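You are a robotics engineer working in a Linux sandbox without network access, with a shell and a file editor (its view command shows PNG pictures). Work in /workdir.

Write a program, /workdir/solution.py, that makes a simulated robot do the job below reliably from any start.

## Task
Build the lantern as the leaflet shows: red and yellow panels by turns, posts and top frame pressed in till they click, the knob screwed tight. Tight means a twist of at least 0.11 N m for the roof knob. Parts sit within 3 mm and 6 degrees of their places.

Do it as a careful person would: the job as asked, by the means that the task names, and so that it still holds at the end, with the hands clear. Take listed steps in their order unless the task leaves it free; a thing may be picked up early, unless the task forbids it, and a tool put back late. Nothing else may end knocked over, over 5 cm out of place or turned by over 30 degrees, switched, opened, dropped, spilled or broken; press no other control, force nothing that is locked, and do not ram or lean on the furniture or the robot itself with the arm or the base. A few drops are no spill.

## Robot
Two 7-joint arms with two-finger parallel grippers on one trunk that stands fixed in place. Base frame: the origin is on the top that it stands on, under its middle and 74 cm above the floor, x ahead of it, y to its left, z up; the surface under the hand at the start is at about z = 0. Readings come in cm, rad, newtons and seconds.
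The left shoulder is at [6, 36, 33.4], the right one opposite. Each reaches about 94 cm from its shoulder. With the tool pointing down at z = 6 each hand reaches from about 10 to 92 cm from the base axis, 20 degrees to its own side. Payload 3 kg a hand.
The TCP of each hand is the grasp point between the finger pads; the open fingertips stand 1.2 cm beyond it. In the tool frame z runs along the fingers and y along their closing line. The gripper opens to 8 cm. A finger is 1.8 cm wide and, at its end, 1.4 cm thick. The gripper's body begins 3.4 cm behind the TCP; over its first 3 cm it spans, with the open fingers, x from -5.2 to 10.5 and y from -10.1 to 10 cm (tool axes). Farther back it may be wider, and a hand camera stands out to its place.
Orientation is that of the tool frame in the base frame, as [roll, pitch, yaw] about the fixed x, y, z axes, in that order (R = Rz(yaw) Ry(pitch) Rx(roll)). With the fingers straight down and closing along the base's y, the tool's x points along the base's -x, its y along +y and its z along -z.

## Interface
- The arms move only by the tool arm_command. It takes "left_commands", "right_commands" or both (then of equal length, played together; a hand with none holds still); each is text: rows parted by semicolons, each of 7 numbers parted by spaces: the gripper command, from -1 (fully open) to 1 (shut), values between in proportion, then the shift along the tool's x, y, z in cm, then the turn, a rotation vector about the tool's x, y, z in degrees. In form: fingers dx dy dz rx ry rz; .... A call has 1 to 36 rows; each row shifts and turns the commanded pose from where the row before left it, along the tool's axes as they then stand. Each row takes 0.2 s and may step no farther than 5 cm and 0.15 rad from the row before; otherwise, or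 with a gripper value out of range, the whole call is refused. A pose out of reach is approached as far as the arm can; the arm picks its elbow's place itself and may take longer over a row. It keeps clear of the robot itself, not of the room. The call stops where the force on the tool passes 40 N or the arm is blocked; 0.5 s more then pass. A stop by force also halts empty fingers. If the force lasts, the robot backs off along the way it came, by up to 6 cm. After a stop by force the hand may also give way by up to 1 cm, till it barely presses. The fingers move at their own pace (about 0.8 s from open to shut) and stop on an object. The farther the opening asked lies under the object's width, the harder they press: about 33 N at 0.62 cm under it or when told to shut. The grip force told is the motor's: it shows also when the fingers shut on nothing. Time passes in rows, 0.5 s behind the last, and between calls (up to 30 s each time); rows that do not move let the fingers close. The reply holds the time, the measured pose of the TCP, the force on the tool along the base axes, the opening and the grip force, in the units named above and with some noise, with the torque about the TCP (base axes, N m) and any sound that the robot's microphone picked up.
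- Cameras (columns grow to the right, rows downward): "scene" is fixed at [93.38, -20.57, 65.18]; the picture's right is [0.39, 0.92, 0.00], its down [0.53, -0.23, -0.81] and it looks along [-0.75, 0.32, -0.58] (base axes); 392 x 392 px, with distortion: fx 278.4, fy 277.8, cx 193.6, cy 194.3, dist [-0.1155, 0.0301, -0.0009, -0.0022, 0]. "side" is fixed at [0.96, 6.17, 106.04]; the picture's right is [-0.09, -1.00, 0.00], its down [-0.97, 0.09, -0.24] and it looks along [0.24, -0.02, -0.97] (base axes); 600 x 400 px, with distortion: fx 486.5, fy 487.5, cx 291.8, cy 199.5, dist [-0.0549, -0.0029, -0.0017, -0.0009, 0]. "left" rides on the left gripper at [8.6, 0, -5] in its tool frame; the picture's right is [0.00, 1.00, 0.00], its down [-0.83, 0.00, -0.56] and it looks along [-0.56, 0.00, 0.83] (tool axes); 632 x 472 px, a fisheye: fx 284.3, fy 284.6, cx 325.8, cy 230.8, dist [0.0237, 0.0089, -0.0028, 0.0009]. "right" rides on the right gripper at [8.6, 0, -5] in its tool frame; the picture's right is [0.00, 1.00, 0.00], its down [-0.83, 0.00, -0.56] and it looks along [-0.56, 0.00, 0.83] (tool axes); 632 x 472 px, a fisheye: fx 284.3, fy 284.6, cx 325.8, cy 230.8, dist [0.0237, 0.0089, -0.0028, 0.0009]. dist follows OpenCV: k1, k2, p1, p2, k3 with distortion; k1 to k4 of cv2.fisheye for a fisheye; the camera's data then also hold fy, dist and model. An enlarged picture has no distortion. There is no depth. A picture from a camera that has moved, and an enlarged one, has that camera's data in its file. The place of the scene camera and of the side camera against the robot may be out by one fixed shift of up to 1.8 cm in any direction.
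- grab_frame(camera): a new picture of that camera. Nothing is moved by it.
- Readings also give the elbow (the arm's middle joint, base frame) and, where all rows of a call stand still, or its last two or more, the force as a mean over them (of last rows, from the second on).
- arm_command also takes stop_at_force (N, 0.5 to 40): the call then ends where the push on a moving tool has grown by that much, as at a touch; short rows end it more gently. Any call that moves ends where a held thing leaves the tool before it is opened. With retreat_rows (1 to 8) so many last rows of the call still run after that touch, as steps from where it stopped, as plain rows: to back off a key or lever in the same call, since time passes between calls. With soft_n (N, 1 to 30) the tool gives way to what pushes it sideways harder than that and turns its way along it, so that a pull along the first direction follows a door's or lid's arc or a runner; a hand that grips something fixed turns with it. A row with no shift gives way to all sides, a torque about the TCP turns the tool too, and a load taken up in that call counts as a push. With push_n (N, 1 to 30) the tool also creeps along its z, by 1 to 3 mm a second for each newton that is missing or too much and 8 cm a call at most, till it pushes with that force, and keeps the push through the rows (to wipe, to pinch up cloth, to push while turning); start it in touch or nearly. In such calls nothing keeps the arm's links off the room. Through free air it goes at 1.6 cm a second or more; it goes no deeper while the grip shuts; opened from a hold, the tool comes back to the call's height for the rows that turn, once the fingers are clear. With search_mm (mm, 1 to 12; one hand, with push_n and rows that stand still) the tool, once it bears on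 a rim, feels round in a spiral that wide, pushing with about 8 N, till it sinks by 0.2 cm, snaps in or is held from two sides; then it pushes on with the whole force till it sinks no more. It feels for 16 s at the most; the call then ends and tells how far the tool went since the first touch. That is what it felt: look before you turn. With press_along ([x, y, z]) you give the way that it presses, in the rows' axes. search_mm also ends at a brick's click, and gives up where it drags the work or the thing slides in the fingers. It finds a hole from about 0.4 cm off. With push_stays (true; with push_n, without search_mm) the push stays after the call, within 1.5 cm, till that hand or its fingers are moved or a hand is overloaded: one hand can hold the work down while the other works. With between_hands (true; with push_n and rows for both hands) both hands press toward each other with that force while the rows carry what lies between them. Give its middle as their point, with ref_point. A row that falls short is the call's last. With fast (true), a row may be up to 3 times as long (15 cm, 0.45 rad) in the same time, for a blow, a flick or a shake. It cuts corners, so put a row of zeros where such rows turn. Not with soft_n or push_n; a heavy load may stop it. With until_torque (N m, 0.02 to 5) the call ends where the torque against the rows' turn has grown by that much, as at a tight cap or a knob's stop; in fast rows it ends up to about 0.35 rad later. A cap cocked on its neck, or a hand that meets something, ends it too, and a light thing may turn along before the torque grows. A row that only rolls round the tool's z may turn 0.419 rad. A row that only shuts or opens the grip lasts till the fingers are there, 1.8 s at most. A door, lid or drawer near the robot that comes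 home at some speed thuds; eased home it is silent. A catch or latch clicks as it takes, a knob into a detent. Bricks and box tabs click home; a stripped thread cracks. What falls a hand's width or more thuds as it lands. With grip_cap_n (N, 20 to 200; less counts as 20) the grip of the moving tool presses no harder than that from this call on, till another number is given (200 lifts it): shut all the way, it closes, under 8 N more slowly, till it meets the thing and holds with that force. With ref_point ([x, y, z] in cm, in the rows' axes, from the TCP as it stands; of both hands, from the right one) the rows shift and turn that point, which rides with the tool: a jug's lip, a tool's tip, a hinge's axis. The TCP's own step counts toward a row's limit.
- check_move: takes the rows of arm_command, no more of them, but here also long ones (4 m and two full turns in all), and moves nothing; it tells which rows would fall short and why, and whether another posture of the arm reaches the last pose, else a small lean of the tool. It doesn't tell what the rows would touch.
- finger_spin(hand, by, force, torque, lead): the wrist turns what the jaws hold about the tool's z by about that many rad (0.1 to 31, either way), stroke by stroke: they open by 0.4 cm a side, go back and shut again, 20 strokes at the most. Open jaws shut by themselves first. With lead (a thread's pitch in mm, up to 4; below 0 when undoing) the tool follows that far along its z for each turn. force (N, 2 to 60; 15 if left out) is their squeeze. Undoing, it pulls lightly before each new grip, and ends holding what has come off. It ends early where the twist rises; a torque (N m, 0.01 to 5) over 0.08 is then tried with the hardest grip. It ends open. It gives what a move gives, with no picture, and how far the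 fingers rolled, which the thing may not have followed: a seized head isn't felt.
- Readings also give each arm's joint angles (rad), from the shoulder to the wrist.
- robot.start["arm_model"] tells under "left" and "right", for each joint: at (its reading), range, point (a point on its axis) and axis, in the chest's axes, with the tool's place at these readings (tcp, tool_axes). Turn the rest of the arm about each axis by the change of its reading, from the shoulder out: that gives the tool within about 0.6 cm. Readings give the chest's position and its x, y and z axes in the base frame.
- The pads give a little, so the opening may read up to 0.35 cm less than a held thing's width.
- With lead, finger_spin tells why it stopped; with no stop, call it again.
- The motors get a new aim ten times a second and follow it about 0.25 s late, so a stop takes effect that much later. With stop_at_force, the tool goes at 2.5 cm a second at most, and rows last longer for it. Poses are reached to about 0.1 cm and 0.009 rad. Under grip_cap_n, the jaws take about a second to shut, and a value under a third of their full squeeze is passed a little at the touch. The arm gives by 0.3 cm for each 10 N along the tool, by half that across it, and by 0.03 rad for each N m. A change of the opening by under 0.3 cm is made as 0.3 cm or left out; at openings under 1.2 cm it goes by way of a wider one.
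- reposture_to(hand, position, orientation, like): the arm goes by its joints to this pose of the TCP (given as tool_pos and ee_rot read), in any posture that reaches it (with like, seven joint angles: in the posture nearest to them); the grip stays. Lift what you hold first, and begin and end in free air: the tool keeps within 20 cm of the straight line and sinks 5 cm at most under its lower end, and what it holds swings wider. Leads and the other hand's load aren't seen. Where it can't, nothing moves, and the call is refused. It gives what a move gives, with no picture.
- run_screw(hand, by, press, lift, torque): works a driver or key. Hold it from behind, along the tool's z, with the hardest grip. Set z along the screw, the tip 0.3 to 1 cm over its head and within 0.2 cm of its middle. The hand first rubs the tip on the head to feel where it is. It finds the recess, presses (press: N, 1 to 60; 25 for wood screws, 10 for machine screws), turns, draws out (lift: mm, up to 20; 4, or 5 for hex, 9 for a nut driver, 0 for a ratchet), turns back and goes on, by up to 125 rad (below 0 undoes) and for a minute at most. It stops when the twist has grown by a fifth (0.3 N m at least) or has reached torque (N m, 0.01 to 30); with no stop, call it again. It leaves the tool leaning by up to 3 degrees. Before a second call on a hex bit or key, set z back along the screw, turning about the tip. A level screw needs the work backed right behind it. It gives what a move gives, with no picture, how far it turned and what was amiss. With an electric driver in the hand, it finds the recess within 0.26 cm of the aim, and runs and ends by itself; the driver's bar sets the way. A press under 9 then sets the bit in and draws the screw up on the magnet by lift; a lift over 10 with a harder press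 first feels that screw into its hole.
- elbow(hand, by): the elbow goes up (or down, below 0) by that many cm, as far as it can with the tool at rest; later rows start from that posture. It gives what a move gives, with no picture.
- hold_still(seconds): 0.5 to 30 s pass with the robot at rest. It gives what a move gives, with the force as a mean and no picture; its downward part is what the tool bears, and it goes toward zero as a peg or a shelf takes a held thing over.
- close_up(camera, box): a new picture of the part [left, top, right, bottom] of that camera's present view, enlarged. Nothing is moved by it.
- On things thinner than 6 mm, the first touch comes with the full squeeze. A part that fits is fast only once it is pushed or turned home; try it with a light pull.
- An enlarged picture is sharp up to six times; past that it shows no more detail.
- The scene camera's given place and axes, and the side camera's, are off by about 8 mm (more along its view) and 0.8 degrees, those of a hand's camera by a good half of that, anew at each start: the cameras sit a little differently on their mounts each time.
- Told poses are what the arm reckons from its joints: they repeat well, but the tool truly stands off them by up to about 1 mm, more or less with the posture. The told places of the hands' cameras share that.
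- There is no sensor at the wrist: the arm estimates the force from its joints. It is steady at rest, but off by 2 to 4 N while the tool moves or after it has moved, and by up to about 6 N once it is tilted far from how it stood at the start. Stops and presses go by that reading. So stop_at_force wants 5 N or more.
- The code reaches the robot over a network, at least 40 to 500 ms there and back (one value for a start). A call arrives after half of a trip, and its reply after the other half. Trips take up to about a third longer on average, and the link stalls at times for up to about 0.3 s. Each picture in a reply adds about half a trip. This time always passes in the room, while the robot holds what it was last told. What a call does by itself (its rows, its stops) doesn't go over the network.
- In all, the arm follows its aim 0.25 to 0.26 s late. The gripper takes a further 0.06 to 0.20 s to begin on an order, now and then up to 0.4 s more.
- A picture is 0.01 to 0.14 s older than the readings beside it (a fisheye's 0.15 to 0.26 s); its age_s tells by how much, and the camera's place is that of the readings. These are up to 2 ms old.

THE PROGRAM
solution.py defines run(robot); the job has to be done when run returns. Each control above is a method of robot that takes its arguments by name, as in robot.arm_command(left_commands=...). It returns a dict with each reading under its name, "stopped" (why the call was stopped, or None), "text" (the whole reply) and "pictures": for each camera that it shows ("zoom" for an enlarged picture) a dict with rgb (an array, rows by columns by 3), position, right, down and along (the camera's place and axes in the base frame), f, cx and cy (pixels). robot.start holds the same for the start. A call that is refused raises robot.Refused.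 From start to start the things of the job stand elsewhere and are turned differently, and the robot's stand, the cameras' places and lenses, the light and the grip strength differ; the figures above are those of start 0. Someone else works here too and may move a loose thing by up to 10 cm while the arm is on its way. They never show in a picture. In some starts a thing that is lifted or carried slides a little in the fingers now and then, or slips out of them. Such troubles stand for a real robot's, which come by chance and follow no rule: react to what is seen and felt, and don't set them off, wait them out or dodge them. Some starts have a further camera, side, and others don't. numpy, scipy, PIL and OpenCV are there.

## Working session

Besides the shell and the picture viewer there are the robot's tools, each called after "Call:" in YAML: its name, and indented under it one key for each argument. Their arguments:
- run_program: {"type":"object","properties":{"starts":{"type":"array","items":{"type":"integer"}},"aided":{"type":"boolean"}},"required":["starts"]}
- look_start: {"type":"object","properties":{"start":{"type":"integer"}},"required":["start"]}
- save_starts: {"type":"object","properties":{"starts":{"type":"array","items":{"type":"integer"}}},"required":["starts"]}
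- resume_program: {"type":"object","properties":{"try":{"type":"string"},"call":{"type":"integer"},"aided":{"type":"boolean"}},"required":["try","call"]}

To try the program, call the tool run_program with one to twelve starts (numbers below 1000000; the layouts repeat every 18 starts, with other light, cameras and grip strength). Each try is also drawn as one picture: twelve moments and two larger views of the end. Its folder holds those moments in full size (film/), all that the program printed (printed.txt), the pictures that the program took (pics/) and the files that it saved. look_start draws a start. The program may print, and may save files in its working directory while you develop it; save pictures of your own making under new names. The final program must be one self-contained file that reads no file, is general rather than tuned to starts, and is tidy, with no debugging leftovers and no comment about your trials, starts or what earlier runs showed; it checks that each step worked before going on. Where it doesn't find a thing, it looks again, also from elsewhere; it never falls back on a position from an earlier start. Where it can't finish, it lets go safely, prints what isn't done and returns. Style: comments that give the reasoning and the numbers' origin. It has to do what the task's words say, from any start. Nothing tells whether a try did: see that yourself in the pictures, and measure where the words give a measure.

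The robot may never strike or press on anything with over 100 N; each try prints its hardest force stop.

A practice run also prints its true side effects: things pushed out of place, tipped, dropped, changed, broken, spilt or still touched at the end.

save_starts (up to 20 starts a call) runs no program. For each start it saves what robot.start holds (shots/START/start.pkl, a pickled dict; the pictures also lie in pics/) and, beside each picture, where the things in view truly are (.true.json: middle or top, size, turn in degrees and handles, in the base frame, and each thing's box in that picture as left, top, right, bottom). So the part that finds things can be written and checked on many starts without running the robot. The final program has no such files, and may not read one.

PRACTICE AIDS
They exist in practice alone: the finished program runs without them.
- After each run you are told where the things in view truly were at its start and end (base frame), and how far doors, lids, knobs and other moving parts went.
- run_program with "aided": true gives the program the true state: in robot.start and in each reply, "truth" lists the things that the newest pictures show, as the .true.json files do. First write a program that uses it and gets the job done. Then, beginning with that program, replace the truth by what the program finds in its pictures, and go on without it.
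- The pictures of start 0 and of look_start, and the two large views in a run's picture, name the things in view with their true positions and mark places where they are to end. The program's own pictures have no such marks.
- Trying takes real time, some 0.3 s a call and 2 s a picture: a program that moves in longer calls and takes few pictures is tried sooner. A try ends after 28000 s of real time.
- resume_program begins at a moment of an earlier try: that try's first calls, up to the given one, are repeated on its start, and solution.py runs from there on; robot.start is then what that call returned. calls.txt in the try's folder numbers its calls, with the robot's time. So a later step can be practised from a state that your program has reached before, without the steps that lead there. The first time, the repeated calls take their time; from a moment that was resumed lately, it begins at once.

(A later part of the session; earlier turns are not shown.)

```bash
cd /workdir; wc -l src/*; cat src/1_geometry* src/3_kinds*
```

```text
    37 src/0_dev.txt
   121 src/1_geometry.py
   252 src/2_vision.py
   275 src/3_kinds.py
   230 src/4_finding.py
   287 src/5_arm.py
   363 src/6_planner.py
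   587 src/7_job.py
  2152 total
"""Builds the hexagonal lantern in the leaflet's order.

    holder, candle, six posts, three red panels, three yellow panels, top frame, roof, knob

Every part goes through the same cycle: find it, measure it from close by, choose an arm and a grip
that suit both the pick and the place, measure it again in the fingers, lower it by feel and check
that it sits. A part that no single grip can bring home is first set down where a better grip is
possible. All seeing is done with the two hand cameras, which are calibrated on the lantern's base.

Lengths are in cm, angles in degrees unless said otherwise, and poses are 4 x 4 matrices.
"""
import heapq
import itertools
from collections import namedtuple

import cv2
import numpy as np
from scipy.optimize import least_squares
from scipy.spatial.distance import cdist
from scipy.spatial.transform import Rotation

RANDOM = np.random.default_rng(0)
UP = np.array([0.0, 0.0, 1.0])
inverse = np.linalg.inv


# ------------------------------------------------------------------------------------------------
# Poses
# ------------------------------------------------------------------------------------------------

def shift(x=0.0, y=0.0, z=0.0):
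    pose = np.eye(4)
    pose[:3, 3] = x, y, z
    return pose


def turn(axis, degrees):
    """A turn about the axis "x", "y" or "z"."""
    i, j = {"x": (1, 2), "y": (2, 0), "z": (0, 1)}[axis]
    cos, sin = np.cos(np.radians(degrees)), np.sin(np.radians(degrees))
    pose = np.eye(4)
    pose[i, i], pose[i, j], pose[j, i], pose[j, j] = cos, -sin, sin, cos
    return pose


def apply(pose, points):
    """Points carried by one pose, or by each of a stack of poses."""
    return points @ np.swapaxes(pose[..., :3, :3], -1, -2) + pose[..., None, :3, 3]


def nudged(pose, step):
    """The pose shifted by step[:3] and turned about its own origin by step[3:] (rad), both in the
    outer frame's axes. A stack of steps gives a stack of poses."""
    step = np.asarray(step, float)
    out = np.broadcast_to(pose, step.shape[:-1] + (4, 4)).copy()
    out[..., :3, :3] = Rotation.from_rotvec(step[..., 3:]).as_matrix() @ pose[:3, :3]
    out[..., :3, 3] += step[..., :3]
    return out


def step_between(start, end):
    """The step with which `nudged` turns one pose into the other."""
    rotation = Rotation.from_matrix(end[:3, :3] @ start[:3, :3].T)
    return np.r_[end[:3, 3] - start[:3, 3], rotation.as_rotvec()]


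def subdivided(poses, distance, degrees):
    """The poses with so many put in between that no step is longer than the limits."""
    out = [poses[0]]
    for start, end in zip(poses, poses[1:]):
        step = step_between(start, end)
        count = 1 + int(max(length(step[:3]) / distance, np.degrees(length(step[3:])) / degrees))
        out += list(nudged(start, np.outer(np.arange(1, count + 1) / count, step)))
    return np.array(out)


def spread(across, up, tilt, yaw):
    """Standard deviations of a step: horizontal and vertical in cm, tilt and yaw in degrees."""
    return np.r_[across, across, up, np.radians([tilt, tilt, yaw])]


def length(vectors):
    return np.linalg.norm(vectors, axis=-1)


def unit(vectors):
    return vectors / (length(vectors)[..., None] + 1e-12)


def angle_between(a, b):
    return np.degrees(np.arccos(np.clip(unit(a) @ unit(b), -1, 1)))


def heading(vector):
    return np.degrees(np.arctan2(vector[1], vector[0]))


def wrapped(degrees, period=360):
    return (degrees + period / 2) % period - period / 2


def circle(radius, height, count, phase=0.0):
    angles = np.radians(phase + np.arange(count) * 360 / count)
    return np.c_[radius * np.cos(angles), radius * np.sin(angles), np.full(count, float(height))]


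def lattice(xs, ys, zs):
    return np.array(list(itertools.product(xs, ys, zs)), float)


def balls(points, radius):
    """Spheres as rows of x, y, z, radius. Obstacles and things that block a view are made of them."""
    return np.c_[points, np.full(len(points), radius)]


def moved_balls(pose, spheres):
    return np.c_[apply(pose, spheres[:, :3]), spheres[:, 3]]


NO_BALLS = np.zeros((0, 4))


# ------------------------------------------------------------------------------------------------
# The things on the table. All sizes were measured in enlarged pictures. Each thing's frame has its
# origin in the middle of its foot, z up, and x through a corner or along the width.
# ------------------------------------------------------------------------------------------------

def band(radius, low, high, eye, contrast):
    """The two borders of a painted band round a cylinder, on the side that faces the eye."""
    facing = circle(1, 0, 24) @ unit(eye * [1, 1, 0]) > 0.4
    return joined([chosen(ring(radius, height, contrast, 24)._replace(across=np.tile(way * UP, (24, 1))), facing)
                   for height, way in ((low, -1), (high, 1))])


def discs(radii, height, size):
    """Rings of spheres that fill a flat round body."""
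    return np.vstack([balls(circle(r, height, max(1, int(4.5 * r / size))), size) for r in radii])


def column(radius, low, high):
    return balls(lattice([0], [0], np.linspace(low, high, 2 + int((high - low) / radius))), radius)


def rectangle(half_x, half_y, height, count):
    run = np.linspace(-1, 1, count)
    return np.vstack([lattice(run * half_x, [-half_y, half_y], [height]),
                      lattice([-half_x, half_x], run * half_y, [height])])


def lying(axis_height, slope=0.0):
    """The rest pose of a round part on its side, its foot's middle at the given height."""
    return shift(0, 0, axis_height) @ turn("y", 90 + slope)


def upside_down(height):
    return shift(0, 0, height) @ turn("y", 180)


STANDING = np.eye(4)
ALL_ROUND = tuple(range(0, 360, 15))

# A place to take a part: a frame on it with y along the closing line, the part's width there, the
# turns of that frame about the part's axis that are as good, and how much the grip is disliked.
Grip = namedtuple("Grip", "frame width spins cost")

# How a part goes home: how far it sinks from the first touch, the height above its seat from which
# it is aimed, the push (N), and whether it clicks.
Fitting = namedtuple("Fitting", "depth hover force clicks")


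def grips(heights, width, spins=ALL_ROUND, cost=0.0):
    """The first height is the deepest and safest; the others keep the hand farther from what is below."""
    return [Grip(shift(0, 0, height), width, spins, cost + 2 * (height - heights[0])) for height in heights]


class Kind:
    """marks: (colour, +1 or -1, points) where a colour should or should not show.
    colours: all that it shows, so that no other thing is found in it.
    rests: the poses in which it can lie on a flat top. period: its symmetry about z (0: round).
    twins: turns that leave its colours where they are, so that only its edges tell them apart."""
    colours = ("red", "brown", "gold", "amber", "straw")
    rests, twins = (STANDING,), ()
    period = 0
    signed = True       # whether its edges have a known bright side

    def outline(self, eye):
        """The edges that show from the eye, all in the kind's own frame."""
        raise NotImplementedError

    def facing(self, poses, eyes):
        """How well it shows from the eye: 1, or down to 0 for a flat thing that is seen edge-on."""
        return 1.0


class Tray(Kind):
    name, period = "tray", 180
    half, floor = (14.0, 14.25), 0.6
    marks = [("blue", 1, np.vstack([rectangle(13.5, 13.75, 0.9, 7), rectangle(11.5, 11.75, 0.6, 4)])),
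             ("blue", -1, rectangle(14.7, 14.95, 0.9, 7))]
    spheres = balls(rectangle(13.8, 14.05, 1.15, 41), 0.4)


class Leaflet(Kind):
    """The board leans back at 57 degrees. Its frame lies under its top edge, x toward its back."""
    name, period = "leaflet", 360
    board = shift(-17.2) @ turn("y", -57)
    marks = [("pale", 1, apply(board, np.vstack([lattice([0.8, 30.7], np.linspace(-20, 20, 7), [0]),
                                                 lattice(np.linspace(3, 28, 5), [-20.3, 20.3], [0])]))),
             ("pale", -1, apply(board, np.vstack([lattice([-1.2], np.linspace(-20, 20, 9), [0]),
                                                  lattice([1, 4, 7], [-23, 23], [0])])))]
    spheres = balls(np.vstack([apply(board, lattice(np.linspace(1, 30.5, 15), np.linspace(-20, 20, 19), [-0.8])),
                               lattice(np.arange(-15, 2, 2.2), np.linspace(-20, 20, 19), [-1.0])]), 1.5)


class Base(Kind):
    name, period, colours = "base", 60, ("brown", "amber")
    top = 2.4
    marks = [("brown", 1, np.vstack([circle(3.8, 2.4, 6), circle(7.2, 2.2, 6), circle(6.2, 2.2, 6, 30)])),
             ("brown", -1, np.vstack([circle(9.6, 0.6, 6), circle(8.4, 0.6, 6, 30)])),
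             ("blue", -1, circle(3.2, 2.4, 6, 30))]
    spheres = discs([3.5, 5.4, 7.0], 1.2, 1.15)
    # The dark insides of the holes and slots begin below the 0.15 cm chamfers.
    openings = sixfold(moved_edges(shift(6), ring(0.41, 2.25, OFF_DARK, 12)),
                       *(moved_edges(turn("z", 30), line([5.196 + 0.18 * side, -1.9, 2.25],
                                                         [5.196 + 0.18 * side, 1.9, 2.25],
                                                         [side, 0, 0], OFF_DARK, 7)) for side in (-1, 1)))

    def outline(self, eye):
        return joined([self.openings, silhouette([(8.5, 0), (8.5, 1.1), (7.85, 1.11), (7.85, 2.3)], eye, OFF_WARM,
                                                 hexagon=True)])


class Holder(Kind):
    name, rests, twins = "candle holder", (STANDING, lying(2.25)), (upside_down(2.8),)
    marks = [("gold", 1, np.vstack([circle(1.9, 2.5, 8), circle(1.9, 0.3, 8)])),
             ("gold", -1, np.vstack([circle(3.4, 1.4, 10)]))]
    spheres = np.vstack([discs([1.55], z, 0.7) for z in (0.7, 1.4, 2.1)])
    # The fingertips have to stay above the base, so the low grips serve only to turn it over.
    grips = [Grip(shift(0, 0, height), 4.5, ALL_ROUND, cost) for height, cost in ((2.6, 0), (3.0, 2.2), (1.4, 0), (0.4, 1))]
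    fitting = Fitting(1.2, 3.5, 10, False)

    def outline(self, eye):
        outside = silhouette([(2.15, 0), (2.25, 0.1), (2.25, 2.8)], eye, OFF_GOLD)
        return joined([outside, ring(1.89, 2.7, OFF_DARK, 30)]) if eye[2] > 4 else outside


class Candle(Kind):
    name, rests, signed = "candle", (STANDING, lying(1.8)), False
    # The body hardly differs from the table in colour, so the small flame has to give it away.
    marks = [("amber", 1, lattice([0], [0], [5.5, 5.9])),
             ("amber", -1, np.vstack([circle(1.4, 5.0, 8), circle(1.2, 1.0, 4)]))]
    spheres = np.vstack([discs([1.1], z, 0.7) for z in (0.7, 1.8, 3.0, 4.1)] + [column(0.45, 5.2, 6.6)])
    grips, fitting = grips([4.05, 4.6], 3.6), Fitting(2.5, 5.5, 12, False)

    def outline(self, eye):
        return silhouette([(1.7, 0), (1.8, 0.1), (1.8, 5.0)], eye, (-0.4, 0.2, 1.2))


class Post(Kind):
    name, rests, twins = "post", (STANDING, lying(0.6)), (upside_down(12.4),)
    marks = [("red", 1, lattice([0], [0], np.linspace(2.6, 9.6, 8))),
             ("red", -1, np.vstack([circle(1.3, z, 4) for z in (3, 6, 9)])),
             ("red", -1, lattice([0], [0], [0.3, 11.9]))]
    spheres = np.vstack([column(0.6, 1.8, 10.6), column(0.4, 0.4, 1.0), column(0.3, 11.4, 11.8)])
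    grips, fitting = grips([9.4, 10.0, 10.6], 1.2), Fitting(1.2, 4.2, 22, True)   # it snaps at 13 to 15 N

    def outline(self, eye):
        whole = silhouette([(0.6, 1.2), (0.6, 11.2), (0.3, 11.21), (0.3, 11.85), (0.15, 12.1)], eye, OFF_RED)
        return joined([whole._replace(contrast=np.where(whole.points[:, 2:] > 11.205, OFF_GOLD, OFF_RED)),
                       band(0.62, 1.75, 2.1, eye, ONTO_RED), band(0.62, 10.25, 10.6, eye, ONTO_RED)])


class Panel(Kind):
    period = 180
    rests, twins = (STANDING, lying(0.15) @ turn("z", 90)), (upside_down(12.1),)
    spheres = balls(lattice(np.linspace(-1.85, 1.85, 6), [0], np.linspace(0.35, 10.65, 15)), 0.35)
    # Only a grip on its faces fits between the posts. It is aimed from above their tops.
    grips = grips([8.9, 9.6, 10.3], 0.3, (0, 180)) + grips([9.6, 10.3, 11.0], 4.4, (90, 270), 2.0)
    fitting = Fitting(1.2, 15.0, 12, False)

    def __init__(self, name, colour):
        self.name = name
        self.marks = [(colour, 1, lattice([-1.4, 1.4], [0], np.linspace(2.2, 9.9, 6))),
                      (colour, -1, np.vstack([lattice([-2.6, 2.6], [0], [3, 6, 9]),
                                              lattice([-1, 1], [0], [0.6, 11.5])]))]

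    def facing(self, poses, eyes):
        sight = unit(eyes - poses[..., :3, 3] - 5.5 * poses[..., :3, 2])
        return np.clip((np.abs((sight * poses[..., :3, 1]).sum(-1)) - 0.1) / 0.25, 0, 1)

    def outline(self, eye):
        if abs(eye[1]) > 1.5:
            # The painted field in its dark rim shows the same whatever stands behind the panel.
            # The rim is wider at the foot, which tells the two ends apart.
            y, onto_rim = 0.15 * np.sign(eye[1]), (-0.8, -0.2, 0.0)
            return joined([line([x, y, 1.8], [x, y, 10.4], [x, 0, 0], onto_rim, 20) for x in (-1.94, 1.94)]
                          + [line([-1.6, y, 1.45], [1.6, y, 1.45], -UP, onto_rim, 10),
                             line([-1.6, y, 10.72], [1.6, y, 10.72], UP, onto_rim, 10),
                             line([-1.8, y * np.sign(eye[2]), 0], [1.8, y * np.sign(eye[2]), 0], -UP, OFF_DARK_RIM, 14)])
        # Held by its faces, it shows its own hand's camera only the near side of its rim.
        x = 2.2 * np.sign(eye[0])
        return joined([line([x, y, 0.3], [x, y, 10.7], [0, y, 0], OFF_DARK_RIM, 18) for y in (-0.15, 0.15)]
                      + [line([x, -0.05, 0], [x, 0.05, 0], -UP, OFF_DARK_RIM, 10)])


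class Frame(Kind):
    name, period, colours = "top frame", 60, ("brown", "gold", "amber")
    marks = [("brown", 1, np.vstack([circle(6.9, 0.8, 6), circle(5.5, 0.8, 6, 30)])),
             ("brown", -1, np.vstack([circle(8.6, 0.6, 6), circle(7.6, 0.6, 6, 30)])),
             ("brown", -1, circle(3.1, 0.7, 6, 30))]
    spheres = np.vstack([balls(sixfold(*(line([r, 0, 0.6], [r * 0.58, r * 0.72, 0.6], UP, UP, 6) for r in (5.7, 6.9)),
                                       line([1.6, 0, 0.6], [4.8, 0, 0.6], UP, UP, 4)).points, 0.6),
                         column(1.1, 1.1, 2.2), column(0.3, 3.4, 6.5)])
    grips, fitting = grips([3.7], 2.2), Fitting(1.0, 3.0, 35, True)
    holes = sixfold(moved_edges(shift(6), ring(0.35, 1.2, OFF_DARK, 12)))

    def outline(self, eye):
        return joined([self.holes, silhouette([(7.6, 0), (7.6, 1.2)], eye, OFF_WARM, hexagon=True),
                       silhouette([(0.3, 3.6), (0.3, 6.8)], eye, OFF_GOLD)])


class Roof(Kind):
    name = "roof"
    marks = [("red", 1, np.vstack([circle(7.4, 0.6, 10), circle(4.0, 1.5, 6)])),
             ("red", -1, circle(9.6, 0.3, 12)),
             ("gold", 1, circle(0.9, 4.6, 4))]
    spheres = np.vstack([discs([r], z, size) for r, z, size in
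                         ((8.0, 0.3, 0.5), (7.0, 0.2, 0.6), (5.8, 0.3, 0.7), (4.4, 0.6, 0.9), (2.6, 1.0, 1.3),
                          (0.8, 2.6, 0.7), (0.8, 3.9, 0.7))])
    grips, fitting = grips([4.6], 3.0), Fitting(3.0, 7.5, 15, False)

    def outline(self, eye):
        return joined([silhouette([(8.6, 0), (8.6, 0.35)], eye, OFF_WARM), ring(0.35, 4.6, OFF_DARK, 16),
                       silhouette([(1.5, 3.2), (1.5, 4.6)], eye, (0.3, -1.0, 0.6))])      # gold on red


class Knob(Kind):
    name, rests = "knob", (STANDING, lying(1.28))
    profile = [(0.86, 0), (1.28, 0.3), (1.28, 1.6), (0.5, 2.33), (0.75, 2.75), (0.63, 3.23), (0.02, 3.8)]
    marks = [("gold", 1, np.vstack([circle(0.9, 0.5, 4), circle(0.9, 1.4, 4, 45), lattice([0], [0], [2.4, 2.8, 3.2])])),
             ("gold", -1, np.vstack([circle(2.1, 1.0, 6), circle(1.4, 3.0, 6), lattice([0], [0], [-0.8, 4.4])]))]
    spheres = np.vstack([discs([0.68], z, 0.6) for z in (0.6, 1.3)] + [column(0.7, 2.4, 3.0)])
    # A lying knob can also be taken from foot to tip, where its sides can't be reached.
    grips = grips([1.45, 1.9], 2.55) + [Grip(shift(0, 0, 1.9) @ turn("y", -90) @ turn("z", yaw), 3.8, (0,), 3.0)
                                        for yaw in (-90, 90)]
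    fitting = Fitting(0.36, 2.5, 6, False)

    def outline(self, eye):
        return silhouette(self.profile, eye, OFF_GOLD)


TRAY, LEAFLET, BASE, HOLDER, CANDLE, POST = Tray(), Leaflet(), Base(), Holder(), Candle(), Post()
RED, YELLOW = Panel("red panel", "red"), Panel("yellow panel", "straw")
FRAME, ROOF, KNOB = Frame(), Roof(), Knob()

# The parts in the leaflet's order, with their seats on the base. The knob's is where its thread starts.
HOLES = [turn("z", 60 * k) @ shift(6, 0, 1.2) for k in range(6)]
SLOTS = [turn("z", 30 + 60 * k) @ shift(5.196, 0, 1.2) @ turn("z", 90) for k in range(6)]
STEPS = [(HOLDER, [shift(0, 0, 1.2)]), (CANDLE, [shift(0, 0, 1.5)]), (POST, HOLES), (RED, SLOTS[0::2]),
         (YELLOW, SLOTS[1::2]), (FRAME, [shift(0, 0, 12.4)]), (ROOF, [shift(0, 0, 13.6)]),
         (KNOB, [shift(0, 0, 18.84)])]


class Upper(Kind):
    """A part whose foot is hidden up to some height."""

    def __init__(self, kind, height):
        self.kind, self.height, self.name, self.signed = kind, height, kind.name, kind.signed

    def outline(self, eye):
        whole = self.kind.outline(eye)
        return chosen(whole, whole.points[:, 2] >= self.height)


class Lantern(Kind):
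    """The lantern as far as it is built; its parts are (kind, seat) pairs, the base first."""
    name, period = "lantern", 60

    def __init__(self, parts=((BASE, STANDING),)):
        self.parts = parts
        self.spheres = np.vstack([moved_balls(seat, kind.spheres) for kind, seat in parts])
        # Seen from above, the highest of the wide parts hides all under it.
        top, seat = [part for part in parts if part[0] in (BASE, FRAME, ROOF)][-1]
        self.marks = [(colour, sign, apply(seat, points)) for colour, sign, points in top.marks]
        self.shown = [(top, seat)]
        if top is BASE:
            # Against the red panels, only the posts' tops stand out.
            post = Upper(POST, 9.0) if parts[-1][0] in (RED, YELLOW) else POST
            self.shown += [(post, seat) for kind, seat in parts if kind is POST]

    def has(self, kind, seat):
        return any(other is kind and length(place[:3, 3] - seat[:3, 3]) < 1 for other, place in self.parts)

    def outline(self, eye):
        return joined([moved_edges(seat, kind.outline(apply(inverse(seat), eye[None])[0]))
                       for kind, seat in self.shown])
```

```bash
cd /workdir; cat src/2_vision*
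```

```text
# ------------------------------------------------------------------------------------------------
# Pictures, and fitting a part's edges to them
# ------------------------------------------------------------------------------------------------

class View:
    """One picture of a hand camera, whole (fisheye) or enlarged (pinhole)."""

    def __init__(self, picture, mount):
        self.picture = picture
        # The blur takes out the grain; the offset keeps colour ratios sane in black places.
        self.rgb = cv2.GaussianBlur(picture["rgb"].astype(np.float32), (0, 0), 1.0) + 4
        axes = np.array([picture["right"], picture["down"], picture["along"]]).T
        self.told = shift(*picture["position"])
        self.told[:3, :3] = Rotation.from_matrix(axes).as_matrix()
        self.blockers = NO_BALLS        # parts of the robot that stand in the picture
        self.remount(mount)

    def remount(self, mount):
        """`mount` is the step from the told to the true camera pose, in the camera's own axes."""
        self.pose = self.told @ nudged(np.eye(4), mount)
        self.eye = self.pose[:3, 3]

    def pixels(self, local):
        """Where points given in the camera's frame show in the picture."""
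        p = self.picture
        if p.get("model") == "fisheye":
            off_axis = np.hypot(local[..., 0], local[..., 1]) + 1e-9
            theta = np.arctan2(off_axis, local[..., 2])
            scale = theta * np.polyval([*p["dist"][::-1], 1], theta ** 2) / off_axis
        else:
            scale = 1 / np.maximum(local[..., 2], 1e-3)
        return np.stack([p["cx"] + p["f"] * local[..., 0] * scale,
                         p["cy"] + p.get("fy", p["f"]) * local[..., 1] * scale], -1)

    def project(self, points):
        return self.pixels((points - self.eye) @ self.pose[:3, :3])

    def inside(self, pixels, border=4):
        size = np.array(self.rgb.shape[1::-1])
        return np.all((pixels > border) & (pixels < size - border), axis=-1)

    def usable(self, pixels):
        """Leaves out a whole picture's black corners and the palm, which fills it from row 410 on."""
        if self.picture.get("model") != "fisheye":
            return self.inside(pixels)
        centre = self.picture["cx"], self.picture["cy"]
        return self.inside(pixels) & (length(pixels - centre) < 300) & (pixels[..., 1] < 410)


def sample(image, pixels):
    """Interpolated values at a 2-D array of pixels. OpenCV takes at most 32767 rows at a time."""
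    return np.concatenate([cv2.remap(image, part, None, cv2.INTER_LINEAR, borderMode=cv2.BORDER_REPLICATE)
                           for part in np.array_split(pixels.astype(np.float32), 1 + len(pixels) // 30000)])


def hidden(eye, points, spheres):
    """Which points lie behind one of the spheres, as seen from the eye."""
    rays, centres = points - eye, spheres[:, :3] - eye
    along = unit(rays) @ centres.T
    missed_by = (centres ** 2).sum(1) - along ** 2
    in_front = (along > 0) & (along < length(rays)[:, None] - spheres[:, 3])
    return (in_front & (missed_by < spheres[:, 3] ** 2)).any(1)


# Points on a model's edges, the edge's direction there, the way across it, and the weights of
# red, green and blue whose sum rises that way.
Edges = namedtuple("Edges", "points along across contrast")

# Weights for the contrasts that occur. Each uses the colour that the inner side lacks the most.
OFF_GOLD = (-0.5, -0.5, 1.0)
OFF_RED = (-1.0, 1.0, 0.0)          # also off the red-brown wood
OFF_WARM = (-1.0, 0.0, 1.0)
OFF_DARK = (0.4, 0.4, 0.2)
OFF_DARK_RIM = (-0.3, 0.7, 0.3)
ONTO_RED = (1.0, -1.0, 0.0)


def edges(points, along, across, contrast):
    return Edges(points, *(np.broadcast_to(np.asarray(v, float), points.shape)
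                           for v in (along, across, contrast)))


def joined(parts):
    return Edges(*(np.vstack(column) for column in zip(*parts)))


def chosen(parts, keep):
    return Edges(*(column[keep] for column in parts))


def moved_edges(pose, parts):
    axes = pose[:3, :3].T
    return Edges(apply(pose, parts.points), parts.along @ axes, parts.across @ axes, parts.contrast)


def ring(radius, height, contrast, count=16):
    out = circle(1, 0, count)
    return edges(circle(radius, height, count), np.cross(UP, out), out, contrast)


def line(start, end, across, contrast, count=8):
    start, end = np.array(start, float), np.array(end, float)
    return edges(np.linspace(start, end, count), unit(end - start), across, contrast)


def sixfold(*parts):
    return joined([moved_edges(turn("z", 60 * k), part) for k in range(6) for part in parts])


def silhouette(profile, eye, contrast, hexagon=False):
    """The outline of a turned solid, or of a hexagonal one with corners on its x axis, as seen from
    the eye. The profile lists (radius, height) from the bottom up."""
    radii, heights = np.array(profile, float).T
    if hexagon:
        parts = [sixfold(line([0.95 * r, 0.0866 * r, h], [0.55 * r, 0.7794 * r, h], UP, contrast))
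                 for r, h in profile]
    else:
        parts = [ring(r, h, contrast, int(np.clip(24 * r, 12, 60))) for r, h in profile if r > 0.1]
        for (r0, h0), (r1, h1) in zip(profile, profile[1:]):
            # A cone's two outline generators are where a plane through the eye touches it.
            cosine = (r0 + (r1 - r0) * (eye[2] - h0) / (h1 - h0)) / (length(eye[:2]) + 1e-9)
            for side in (-1, 1) if abs(cosine) < 1 and h1 - h0 > 0.2 else ():
                around = heading(eye) + side * np.degrees(np.arccos(cosine))
                low, high = circle(r0, h0, 1, around)[0], circle(r1, h1, 1, around)[0]
                parts.append(line(0.9 * low + 0.1 * high, 0.1 * low + 0.9 * high, UP, contrast,
                                  int(np.clip(3 * (h1 - h0), 3, 24))))
    points, along, _, weights = joined(parts)
    sight = unit(points - eye)
    across = unit(np.cross(along, sight))
    depths = np.sinh(np.linspace(-6, 6, 161)) * 0.05      # dense near the edge, out to 10 cm

    def strikes(side):
        ray = (points + side * across)[:, None] + sight[:, None] * depths[:, None]
        radius = length(ray[..., :2])
        if hexagon:
            radius = (ray @ circle(1 / 0.866, 0, 6, 30).T).max(-1)
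        return (radius < np.interp(ray[..., 2], heights, radii, left=-1, right=-1)).any(1)

    # A candidate is on the outline if a ray just to one side strikes the solid and the other misses.
    ahead, behind = strikes(0.03), strikes(-0.03)
    return chosen(Edges(points, along, across * np.where(ahead, -1, 1)[:, None], weights), ahead != behind)


# step: the fitted parameters; doubt: their standard deviations; share: the part of the visible
# model edges that the pictures confirm; count: how many edge points do so.
Fit = namedtuple("Fit", "step doubt share count")

EDGE_MIN = 0.06         # the least relative colour change that counts as an edge; grain gives 0.02
EDGE_NOISE = 3.0        # px; well above the scatter, as model errors are shared by many points


def edge_responses(view, pixels, normals, contrast, reach, signed):
    """How strongly each edge shows at offsets of -reach ... reach px along its normal."""
    offsets = np.arange(-reach - 1.5, reach + 1.51, 0.5)
    track = pixels[:, None] + offsets[:, None] * normals[:, None]
    beside = (normals[:, ::-1] * [-1, 1])[:, None]
    colours = sum(sample(view.rgb, track + k * beside) for k in (-2, 0, 2))
    # Dividing by the local mean makes the response independent of the light, while a step in it
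    # stays symmetric, so that its middle is the edge.
    mean = cv2.blur(colours, (25, 1), borderType=cv2.BORDER_REPLICATE)[:, 3:-3]
    change = ((colours[:, 6:] - colours[:, :-6]) / mean * contrast[:, None]).sum(2)
    return change if signed else np.abs(change)


def best_basin(votes, slopes):
    """The parameters, in sigmas, that put the most edge points on their votes. A population narrows
    in from coarse to fine; half of its steps slide a single edge far while the others stay put."""
    count, rows, centre = slopes.shape[1], np.arange(len(votes)), votes.shape[1] // 2
    slides = unit(slopes @ inverse(np.eye(count) + slopes.T @ slopes))
    elite = np.zeros((1, count))
    for scatter in 1.3 * 0.6 ** np.arange(12):
        slack = 2 * int(max(1.0, 0.3 * scatter * np.median(length(slopes)))) + 1
        widened = cv2.blur(cv2.dilate(votes, np.ones((1, slack))), (slack, 1))
        steps = np.vstack([scatter * RANDOM.normal(size=(600, count)),
                           1.3 * RANDOM.normal(size=(600, 1)) * RANDOM.choice(slides, 600)])
        tries = np.vstack([elite, RANDOM.choice(elite, len(steps)) + steps])
        columns = np.clip(np.rint(2 * tries @ slopes.T).astype(int) + centre, 0, 2 * centre)
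        elite = tries[np.argsort(0.004 * (tries ** 2).sum(1) - widened[rows, columns].mean(1))[:20]]
    return elite[0]


def fit_edges(kind, views, placing, sigma, spheres=NO_BALLS):
    """Fits the parameters of `placing(step, view)`, the kind's pose in the view's camera frame.

    `sigma` tells how far each parameter may be off. A random search over that range finds the
    basin, so that no edge is taken for its neighbour; Gauss-Newton rounds then finish."""
    count = len(sigma)

    def measure(scaled, reach):
        """Per edge point: its responses, and how far (px) one sigma of each parameter moves it."""
        responses, slopes = [], []
        for view in views:
            local = placing(scaled * sigma, view)
            model = kind.outline(inverse(local)[:3, 3])
            seen = view.inside(view.pixels(apply(local, model.points)))
            seen &= ~hidden(view.eye, apply(view.pose @ local, model.points), np.vstack([spheres, view.blockers]))
            if not seen.any():
                continue
            points, along, across, contrast = chosen(model, seen)
            pixels, ahead, outside = (view.pixels(apply(local, points + 0.01 * d))
                                      for d in (0, along, across))
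            normals = unit((ahead - pixels)[:, ::-1] * [1, -1])
            normals *= np.sign(((outside - pixels) * normals).sum(1))[:, None]
            probes = np.array([placing((scaled + 0.01 * e) * sigma, view) for e in np.eye(count)])
            slopes.append(((view.pixels(apply(probes, points)) - pixels) * normals).sum(2).T / 0.01)
            responses.append(edge_responses(view, pixels, normals, contrast, reach, kind.signed))
        return (np.vstack(responses), np.vstack(slopes)) if slopes else (None, None)

    scaled, reach = np.zeros(count), 90
    failure = Fit(scaled, sigma, 0.0, 0)
    responses, slopes = measure(scaled, reach)
    if responses is None:
        return failure
    scaled = best_basin(np.clip(responses / (4 * EDGE_MIN) - 0.2, 0, 1).astype(np.float32), slopes)
    for reach in (8, 5, 4, 3):
        responses, slopes = measure(scaled, reach)
        if responses is None:
            return failure
        offsets = np.arange(-reach, reach + 0.1, 0.5)
        peak = 1 + np.argmax((responses * np.exp(-0.5 * (offsets / reach) ** 2))[:, 1:-1], 1)
        before, top, after = (responses[np.arange(len(peak)), peak + k] for k in (-1, 0, 1))
        found = offsets[peak] + 0.5 * np.clip((before - after) / (2 * (before - 2 * top + after) - 1e-9), -1, 1)
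        change = np.zeros(count)
        for _ in range(6):
            error = found - slopes @ change
            weight = (top > EDGE_MIN) / (1 + (error / (0.25 * reach)) ** 2) / EDGE_NOISE ** 2
            normal = slopes.T @ (weight[:, None] * slopes) + np.eye(count)
            change = np.linalg.solve(normal, slopes.T @ (weight * found) - scaled)
        scaled = scaled + change
    good = (top > EDGE_MIN) & (np.abs(error) < 1.5)
    return Fit(scaled * sigma, np.sqrt(np.diag(inverse(normal))) * sigma, good.mean(), int(good.sum()))


def fit_pose(kind, pose, views, sigma, spheres=NO_BALLS, frame=None):
    """The kind's pose near the given one that fits the views best, and the fit itself.

    `sigma` holds for the frame, by default a level one at the part's foot and turned with it. An
    arm's true place is off by up to 0.1 cm with its posture, so each further view may shift by that."""
    if frame is None:
        frame = shift(*pose[:3, 3]) @ turn("z", heading(pose[:3, 0]))
    within = inverse(frame) @ pose

    def stepped(step):
        return frame @ nudged(np.eye(4), step[:6]) @ within

    def placing(step, view):
        shifts = np.r_[0, 0, 0, step[6:]].reshape(-1, 3)
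        return inverse(view.pose) @ shift(*shifts[views.index(view)]) @ stepped(step)

    fit = fit_edges(kind, views, placing, np.r_[sigma, np.full(3 * len(views) - 3, 0.1)], spheres)
    return stepped(fit.step), fit
```

```bash
cd /workdir; cat src/4_finding*
```

```text
# ------------------------------------------------------------------------------------------------
# Finding things by their colours
# ------------------------------------------------------------------------------------------------

def chroma(rgb):
    """Log ratios of red and blue to green, which light and shade leave alone."""
    return np.log(rgb[..., ::2] / rgb[..., 1:2])


def table_chroma(views):
    """The bare table's colour, against which a camera's colour cast is taken out. It is the
    commonest colour in front of the robot, at the table's height."""
    spots, found = lattice(np.arange(5, 60, 2), np.arange(-60, 61, 2), [0]), []
    for view in views:
        pixels = view.project(spots)
        found.append(chroma(sample(view.rgb, pixels[None])[0][view.usable(pixels)]))
    found = np.vstack(found)
    peers = [(length(found - colour) < 0.04).sum() * (colour[0] > colour[1]) for colour in found[::5]]
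    typical = found[::5][np.argmax(peers)]
    return np.median(found[length(found - typical) < 0.08], axis=0)


def colour_maps(view, table):
    """For each colour a picture that runs from -1 (surely not) to 1 (surely it). The limits lie
    halfway between the measured colours of the parts, relative to the table's."""
    red, blue = np.moveaxis(chroma(view.rgb) - table.astype(np.float32), -1, 0)
    cool = blue - red
    maps = {"blue": (cool - 0.42) / 0.12,
            "red": (red - 0.45) / 0.12,
            "brown": (0.13 - np.hypot(red - 0.25, blue + 0.16)) / 0.06,
            "gold": np.minimum(-blue - 0.33, 0.55 - red) / 0.1,
            "amber": (-blue - 0.14) / 0.08,
            "straw": (0.11 - np.hypot(red - 0.06, blue + 0.18)) / 0.05,
            "pale": np.minimum((cool - 0.05) / 0.04, (0.4 - cool) / 0.1)}
    rows, columns = np.indices(red.shape)
    usable = view.usable(np.dstack([columns, rows])) & ~covered(view, view.blockers)
    return {name: np.clip(value, -1, 1) * usable for name, value in maps.items()}


def covered(view, spheres):
    """The part of the picture that the spheres cover."""
    mask = np.zeros(view.rgb.shape[:2], np.uint8)
    rays = spheres[:, :3] - view.eye
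    near = (unit(rays) @ view.pose[:3, 2] > 0.1) & (length(rays) > spheres[:, 3])
    radii = view.picture["f"] * (spheres[:, 3] + 0.4) / length(rays)
    for pixel, radius in zip(view.project(spheres[near, :3]), radii[near]):
        cv2.circle(mask, (int(pixel[0]), int(pixel[1])), int(1.1 * radius) + 1, 1, -1)
    return mask > 0


class Search:
    """Scores poses of one kind against the colours in some views.

    Where a known thing covers the picture nothing speaks against a pose, since the thing may hide
    it; and nothing speaks for it either if that thing has the same colour."""

    def __init__(self, kind, views, known):
        self.kind, self.layers = kind, []
        for view in views:
            maps = {colour: view.colours[colour].copy() for colour, _, _ in kind.marks}
            for other, pose in [piece for thing in known if thing.kind is not TRAY for piece in thing.pieces]:
                mask = covered(view, moved_balls(pose, other.spheres))
                for colour, image in maps.items():
                    image[mask] = 0 if colour in other.colours else np.maximum(image[mask], 0)
            self.layers.append((view, maps))

    def scores(self, poses):
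        """About 1 for a pose that all views confirm; 0 or less where there is nothing."""
        poses, groups = poses.astype(np.float32), []
        trusts = [np.minimum(1, 40 / length(poses[:, :3, 3] - view.eye)) ** 2 * self.kind.facing(poses, view.eye)
                  for view, _ in self.layers]
        for colour, sign, points in self.kind.marks:
            marks, total, weight = apply(poses, points), 0, 0.1
            for (view, maps), trust in zip(self.layers, trusts):
                value = sample(maps[colour], view.project(marks))
                total = total + trust * sign * value.mean(1)
                weight = weight + trust * (0.25 + 0.75 * (value != 0).mean(1))
            groups.append(total / weight)
        # Bare table meets every "should not", so the worst group of marks counts for half.
        return (np.min(groups, axis=0) + np.mean(groups, axis=0)) / 2

    def refine(self, poses, sigma, rounds=7):
        """The best pose near the given ones, by a random search that narrows, and its score."""
        for k in range(rounds):
            parents = poses[RANDOM.integers(len(poses), size=500)]
            steps = RANDOM.normal(size=(500, 6)) * sigma * 0.7 ** k
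            children = parents.copy()
            children[:, :3, :3] = Rotation.from_rotvec(steps[:, 3:]).as_matrix() @ parents[:, :3, :3]
            pivot = self.kind.spheres[:, :3].mean(0)
            children[:, :3, 3] += steps[:, :3] + (parents - children)[:, :3, :3] @ pivot
            poses = np.vstack([poses, children])
            scores = self.scores(poses)
            poses = poses[np.argsort(-scores)[:10]]
        return poses[0], scores.max()

    def best(self, spots, rests, yaws=None):
        """Tries the rest poses at every spot and in every direction, and refines the best."""
        size = np.ptp(self.kind.spheres[:, :2], axis=0).max()
        turned = []
        for rest in rests:
            period = self.kind.period if abs(rest[2, 2]) > 0.9 else 360
            middle = apply(rest, self.kind.spheres[:, :3]).mean(0)
            turned += [turn("z", yaw) @ shift(*-middle[:2]) @ rest
                       for yaw in yaws or np.arange(0, max(period, 1), 15)]
        seeds, values = [], []
        for pose in turned:
            poses = np.repeat(pose[None], len(spots), 0)
            poses[:, :3, 3] += spots
            scores = self.scores(poses)
            top = np.argsort(-scores)[:20]
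            seeds += list(poses[top])
            values += list(scores[top])
        seeds = np.array(seeds)[np.argsort(values)[::-1][:20]]
        return self.refine(seeds, spread(0.4 + 0.03 * size, 0, 0, 8))

    def askew(self, spot):
        """The best of all poses near the spot, however turned, as a part may lean on another thing."""
        spheres, poses = self.kind.spheres, np.tile(np.eye(4), (12000, 1, 1))
        poses[:, :3, :3] = Rotation.random(len(poses), random_state=RANDOM).as_matrix()
        points = apply(poses, spheres[:, :3])
        poses[:, :2, 3] = spot[:2] - points.mean(1)[:, :2] + RANDOM.normal(0, 1.5, (len(poses), 2))
        poses[:, 2, 3] = spot[2] - (points[..., 2] - spheres[:, 3]).min(1) + RANDOM.exponential(0.5, len(poses))
        return self.refine(poses[np.argsort(-self.scores(poses))[:30]], spread(0.8, 0.8, 12, 12), 10)


class Thing:
    def __init__(self, kind, pose, known=False):
        self.kind, self.pose = kind, pose
        self.known = known          # its pose is known well enough to choose a grip
        self.set_down = 0           # how often it has been set down for a new grip
        self.failed = []            # the arms and tool poses with which it went wrong

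    @property
    def spheres(self):
        return moved_balls(self.pose, self.kind.spheres)

    @property
    def pieces(self):
        """The kinds and poses of the parts that it is made of."""
        return [(kind, self.pose @ seat) for kind, seat in getattr(self.kind, "parts", [(self.kind, STANDING)])]

    @property
    def middle(self):
        return self.spheres[:, :3].mean(0)

    def fell_at(self, point):
        """Guesses that it lies under the point."""
        self.pose = self.kind.rests[-1]
        self.pose = shift(*(point - self.middle)[:2]) @ self.pose

    def found_at(self, pose):
        """Of the upright poses that look alike, it takes the one that is turned the least."""
        if self.kind.period and pose[2, 2] > 0.9:
            turned = heading(pose[:3, 0]) - heading(self.pose[:3, 0])
            pose = pose @ turn("z", wrapped(turned, self.kind.period) - turned)
        self.pose = pose


class Table:
    """What is known to stand on the table."""
    AREA = (-8, 70), (-64, 64)      # as far as the arms can work

    def __init__(self):
        self.things, self.lantern = [], None
        self.stands = {POST: [], RED: [], YELLOW: []}     # the trays' sockets and slots

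    def of(self, kind):
        return [thing for thing in self.things if thing.kind is kind]

    def spheres(self, *without):
        return np.vstack([NO_BALLS] + [thing.spheres for thing in self.things if thing not in without])

    def floor(self, points):
        """The height of the top under each point: the base, a tray's floor or the table."""
        heights = np.zeros(len(points))
        for tray in self.of(TRAY):
            heights[np.all(np.abs(apply(inverse(tray.pose), points)[:, :2]) < TRAY.half, 1)] = TRAY.floor
        if self.lantern in self.things:
            heights[length(points[:, :2] - self.lantern.pose[:2, 3]) < 6.8] = BASE.top
        return heights

    def spots(self, xs, ys, step):
        points = lattice(np.arange(*xs, step), np.arange(*ys, step), [0])
        return points + self.floor(points)[:, None] * UP

    def search(self, kind, views, *without):
        return Search(kind, views, [thing for thing in self.things if thing not in without])

    def find(self, kind, views, area=AREA, rests=None, yaws=None, without=()):
        """The likeliest pose of a thing of this kind, and its score."""
        step = np.clip(np.ptp(kind.marks[0][2], axis=0).max() / 7, 0.5 if kind is CANDLE else 0.9, 2.5)
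        spots = self.spots(*area, step) * [1, 1, not isinstance(kind, (Tray, Lantern))]
        return self.search(kind, views, *without).best(spots, rests or kind.rests, yaws)

    def read_racks(self, views):
        """Each tray has a row of six places, 4.2 cm apart, along one of its long sides."""
        def rows(offset):
            return [np.array([tray.pose @ shift(4.2 * (k - 2.5), side * offset, TRAY.floor) @ turn("z", 90)
                              for k in range(6)]) for tray in self.of(TRAY) for side in (-1, 1)]

        search = self.search(POST, views)
        sockets = max(rows(10.75), key=lambda row: search.scores(row).sum())
        self.things += [Thing(POST, pose, known=True) for pose in sockets]
        searches = self.search(RED, views), self.search(YELLOW, views)
        slots = max(rows(9.75), key=lambda row: np.maximum(*(s.scores(row) for s in searches)).sum())
        # Only a panel's top shows past its neighbours, and only where it is seen from the side.
        votes, tops = np.zeros(6), apply(slots, lattice([-1.4, -0.7, 0.7, 1.4], [0], [8.5, 9.2, 9.9]))
        for view in views:
            sight = tops.mean(1) - view.eye
            facing = np.abs(unit(sight) @ slots[0][:3, 1]) * (40 / length(sight)) ** 2
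            votes += facing * sample(view.colours["red"] - view.colours["straw"], view.project(tops)).mean(1)
        self.things += [Thing(RED if vote > np.median(votes) else YELLOW, pose, known=True)
                        for pose, vote in zip(slots, votes)]
        slots = list(slots)
        self.stands = {POST: list(sockets), RED: slots, YELLOW: slots}

    def is_stand(self, kind, pose):
        """Whether a part with this pose stands in a socket or slot of a tray."""
        return pose[2, 2] > 0.97 and any(length(stand[:3, 3] - pose[:3, 3]) < 1.2 for stand in self.stands.get(kind, ()))

    def racked(self, thing):
        return self.is_stand(thing.kind, thing.pose)

    def remember_stand(self, thing):
        """A part measured in its rack shows exactly where that socket or slot is."""
        stands = self.stands[thing.kind]
        mouth = apply(thing.pose, 1.5 * UP[None])[0]
        nearest = np.argmin([length(stand[:3, 3] - mouth) for stand in stands])
        stands[nearest] = shift(*mouth[:2], thing.pose[2, 3]) @ turn("z", heading(thing.pose[:3, 0]))
```

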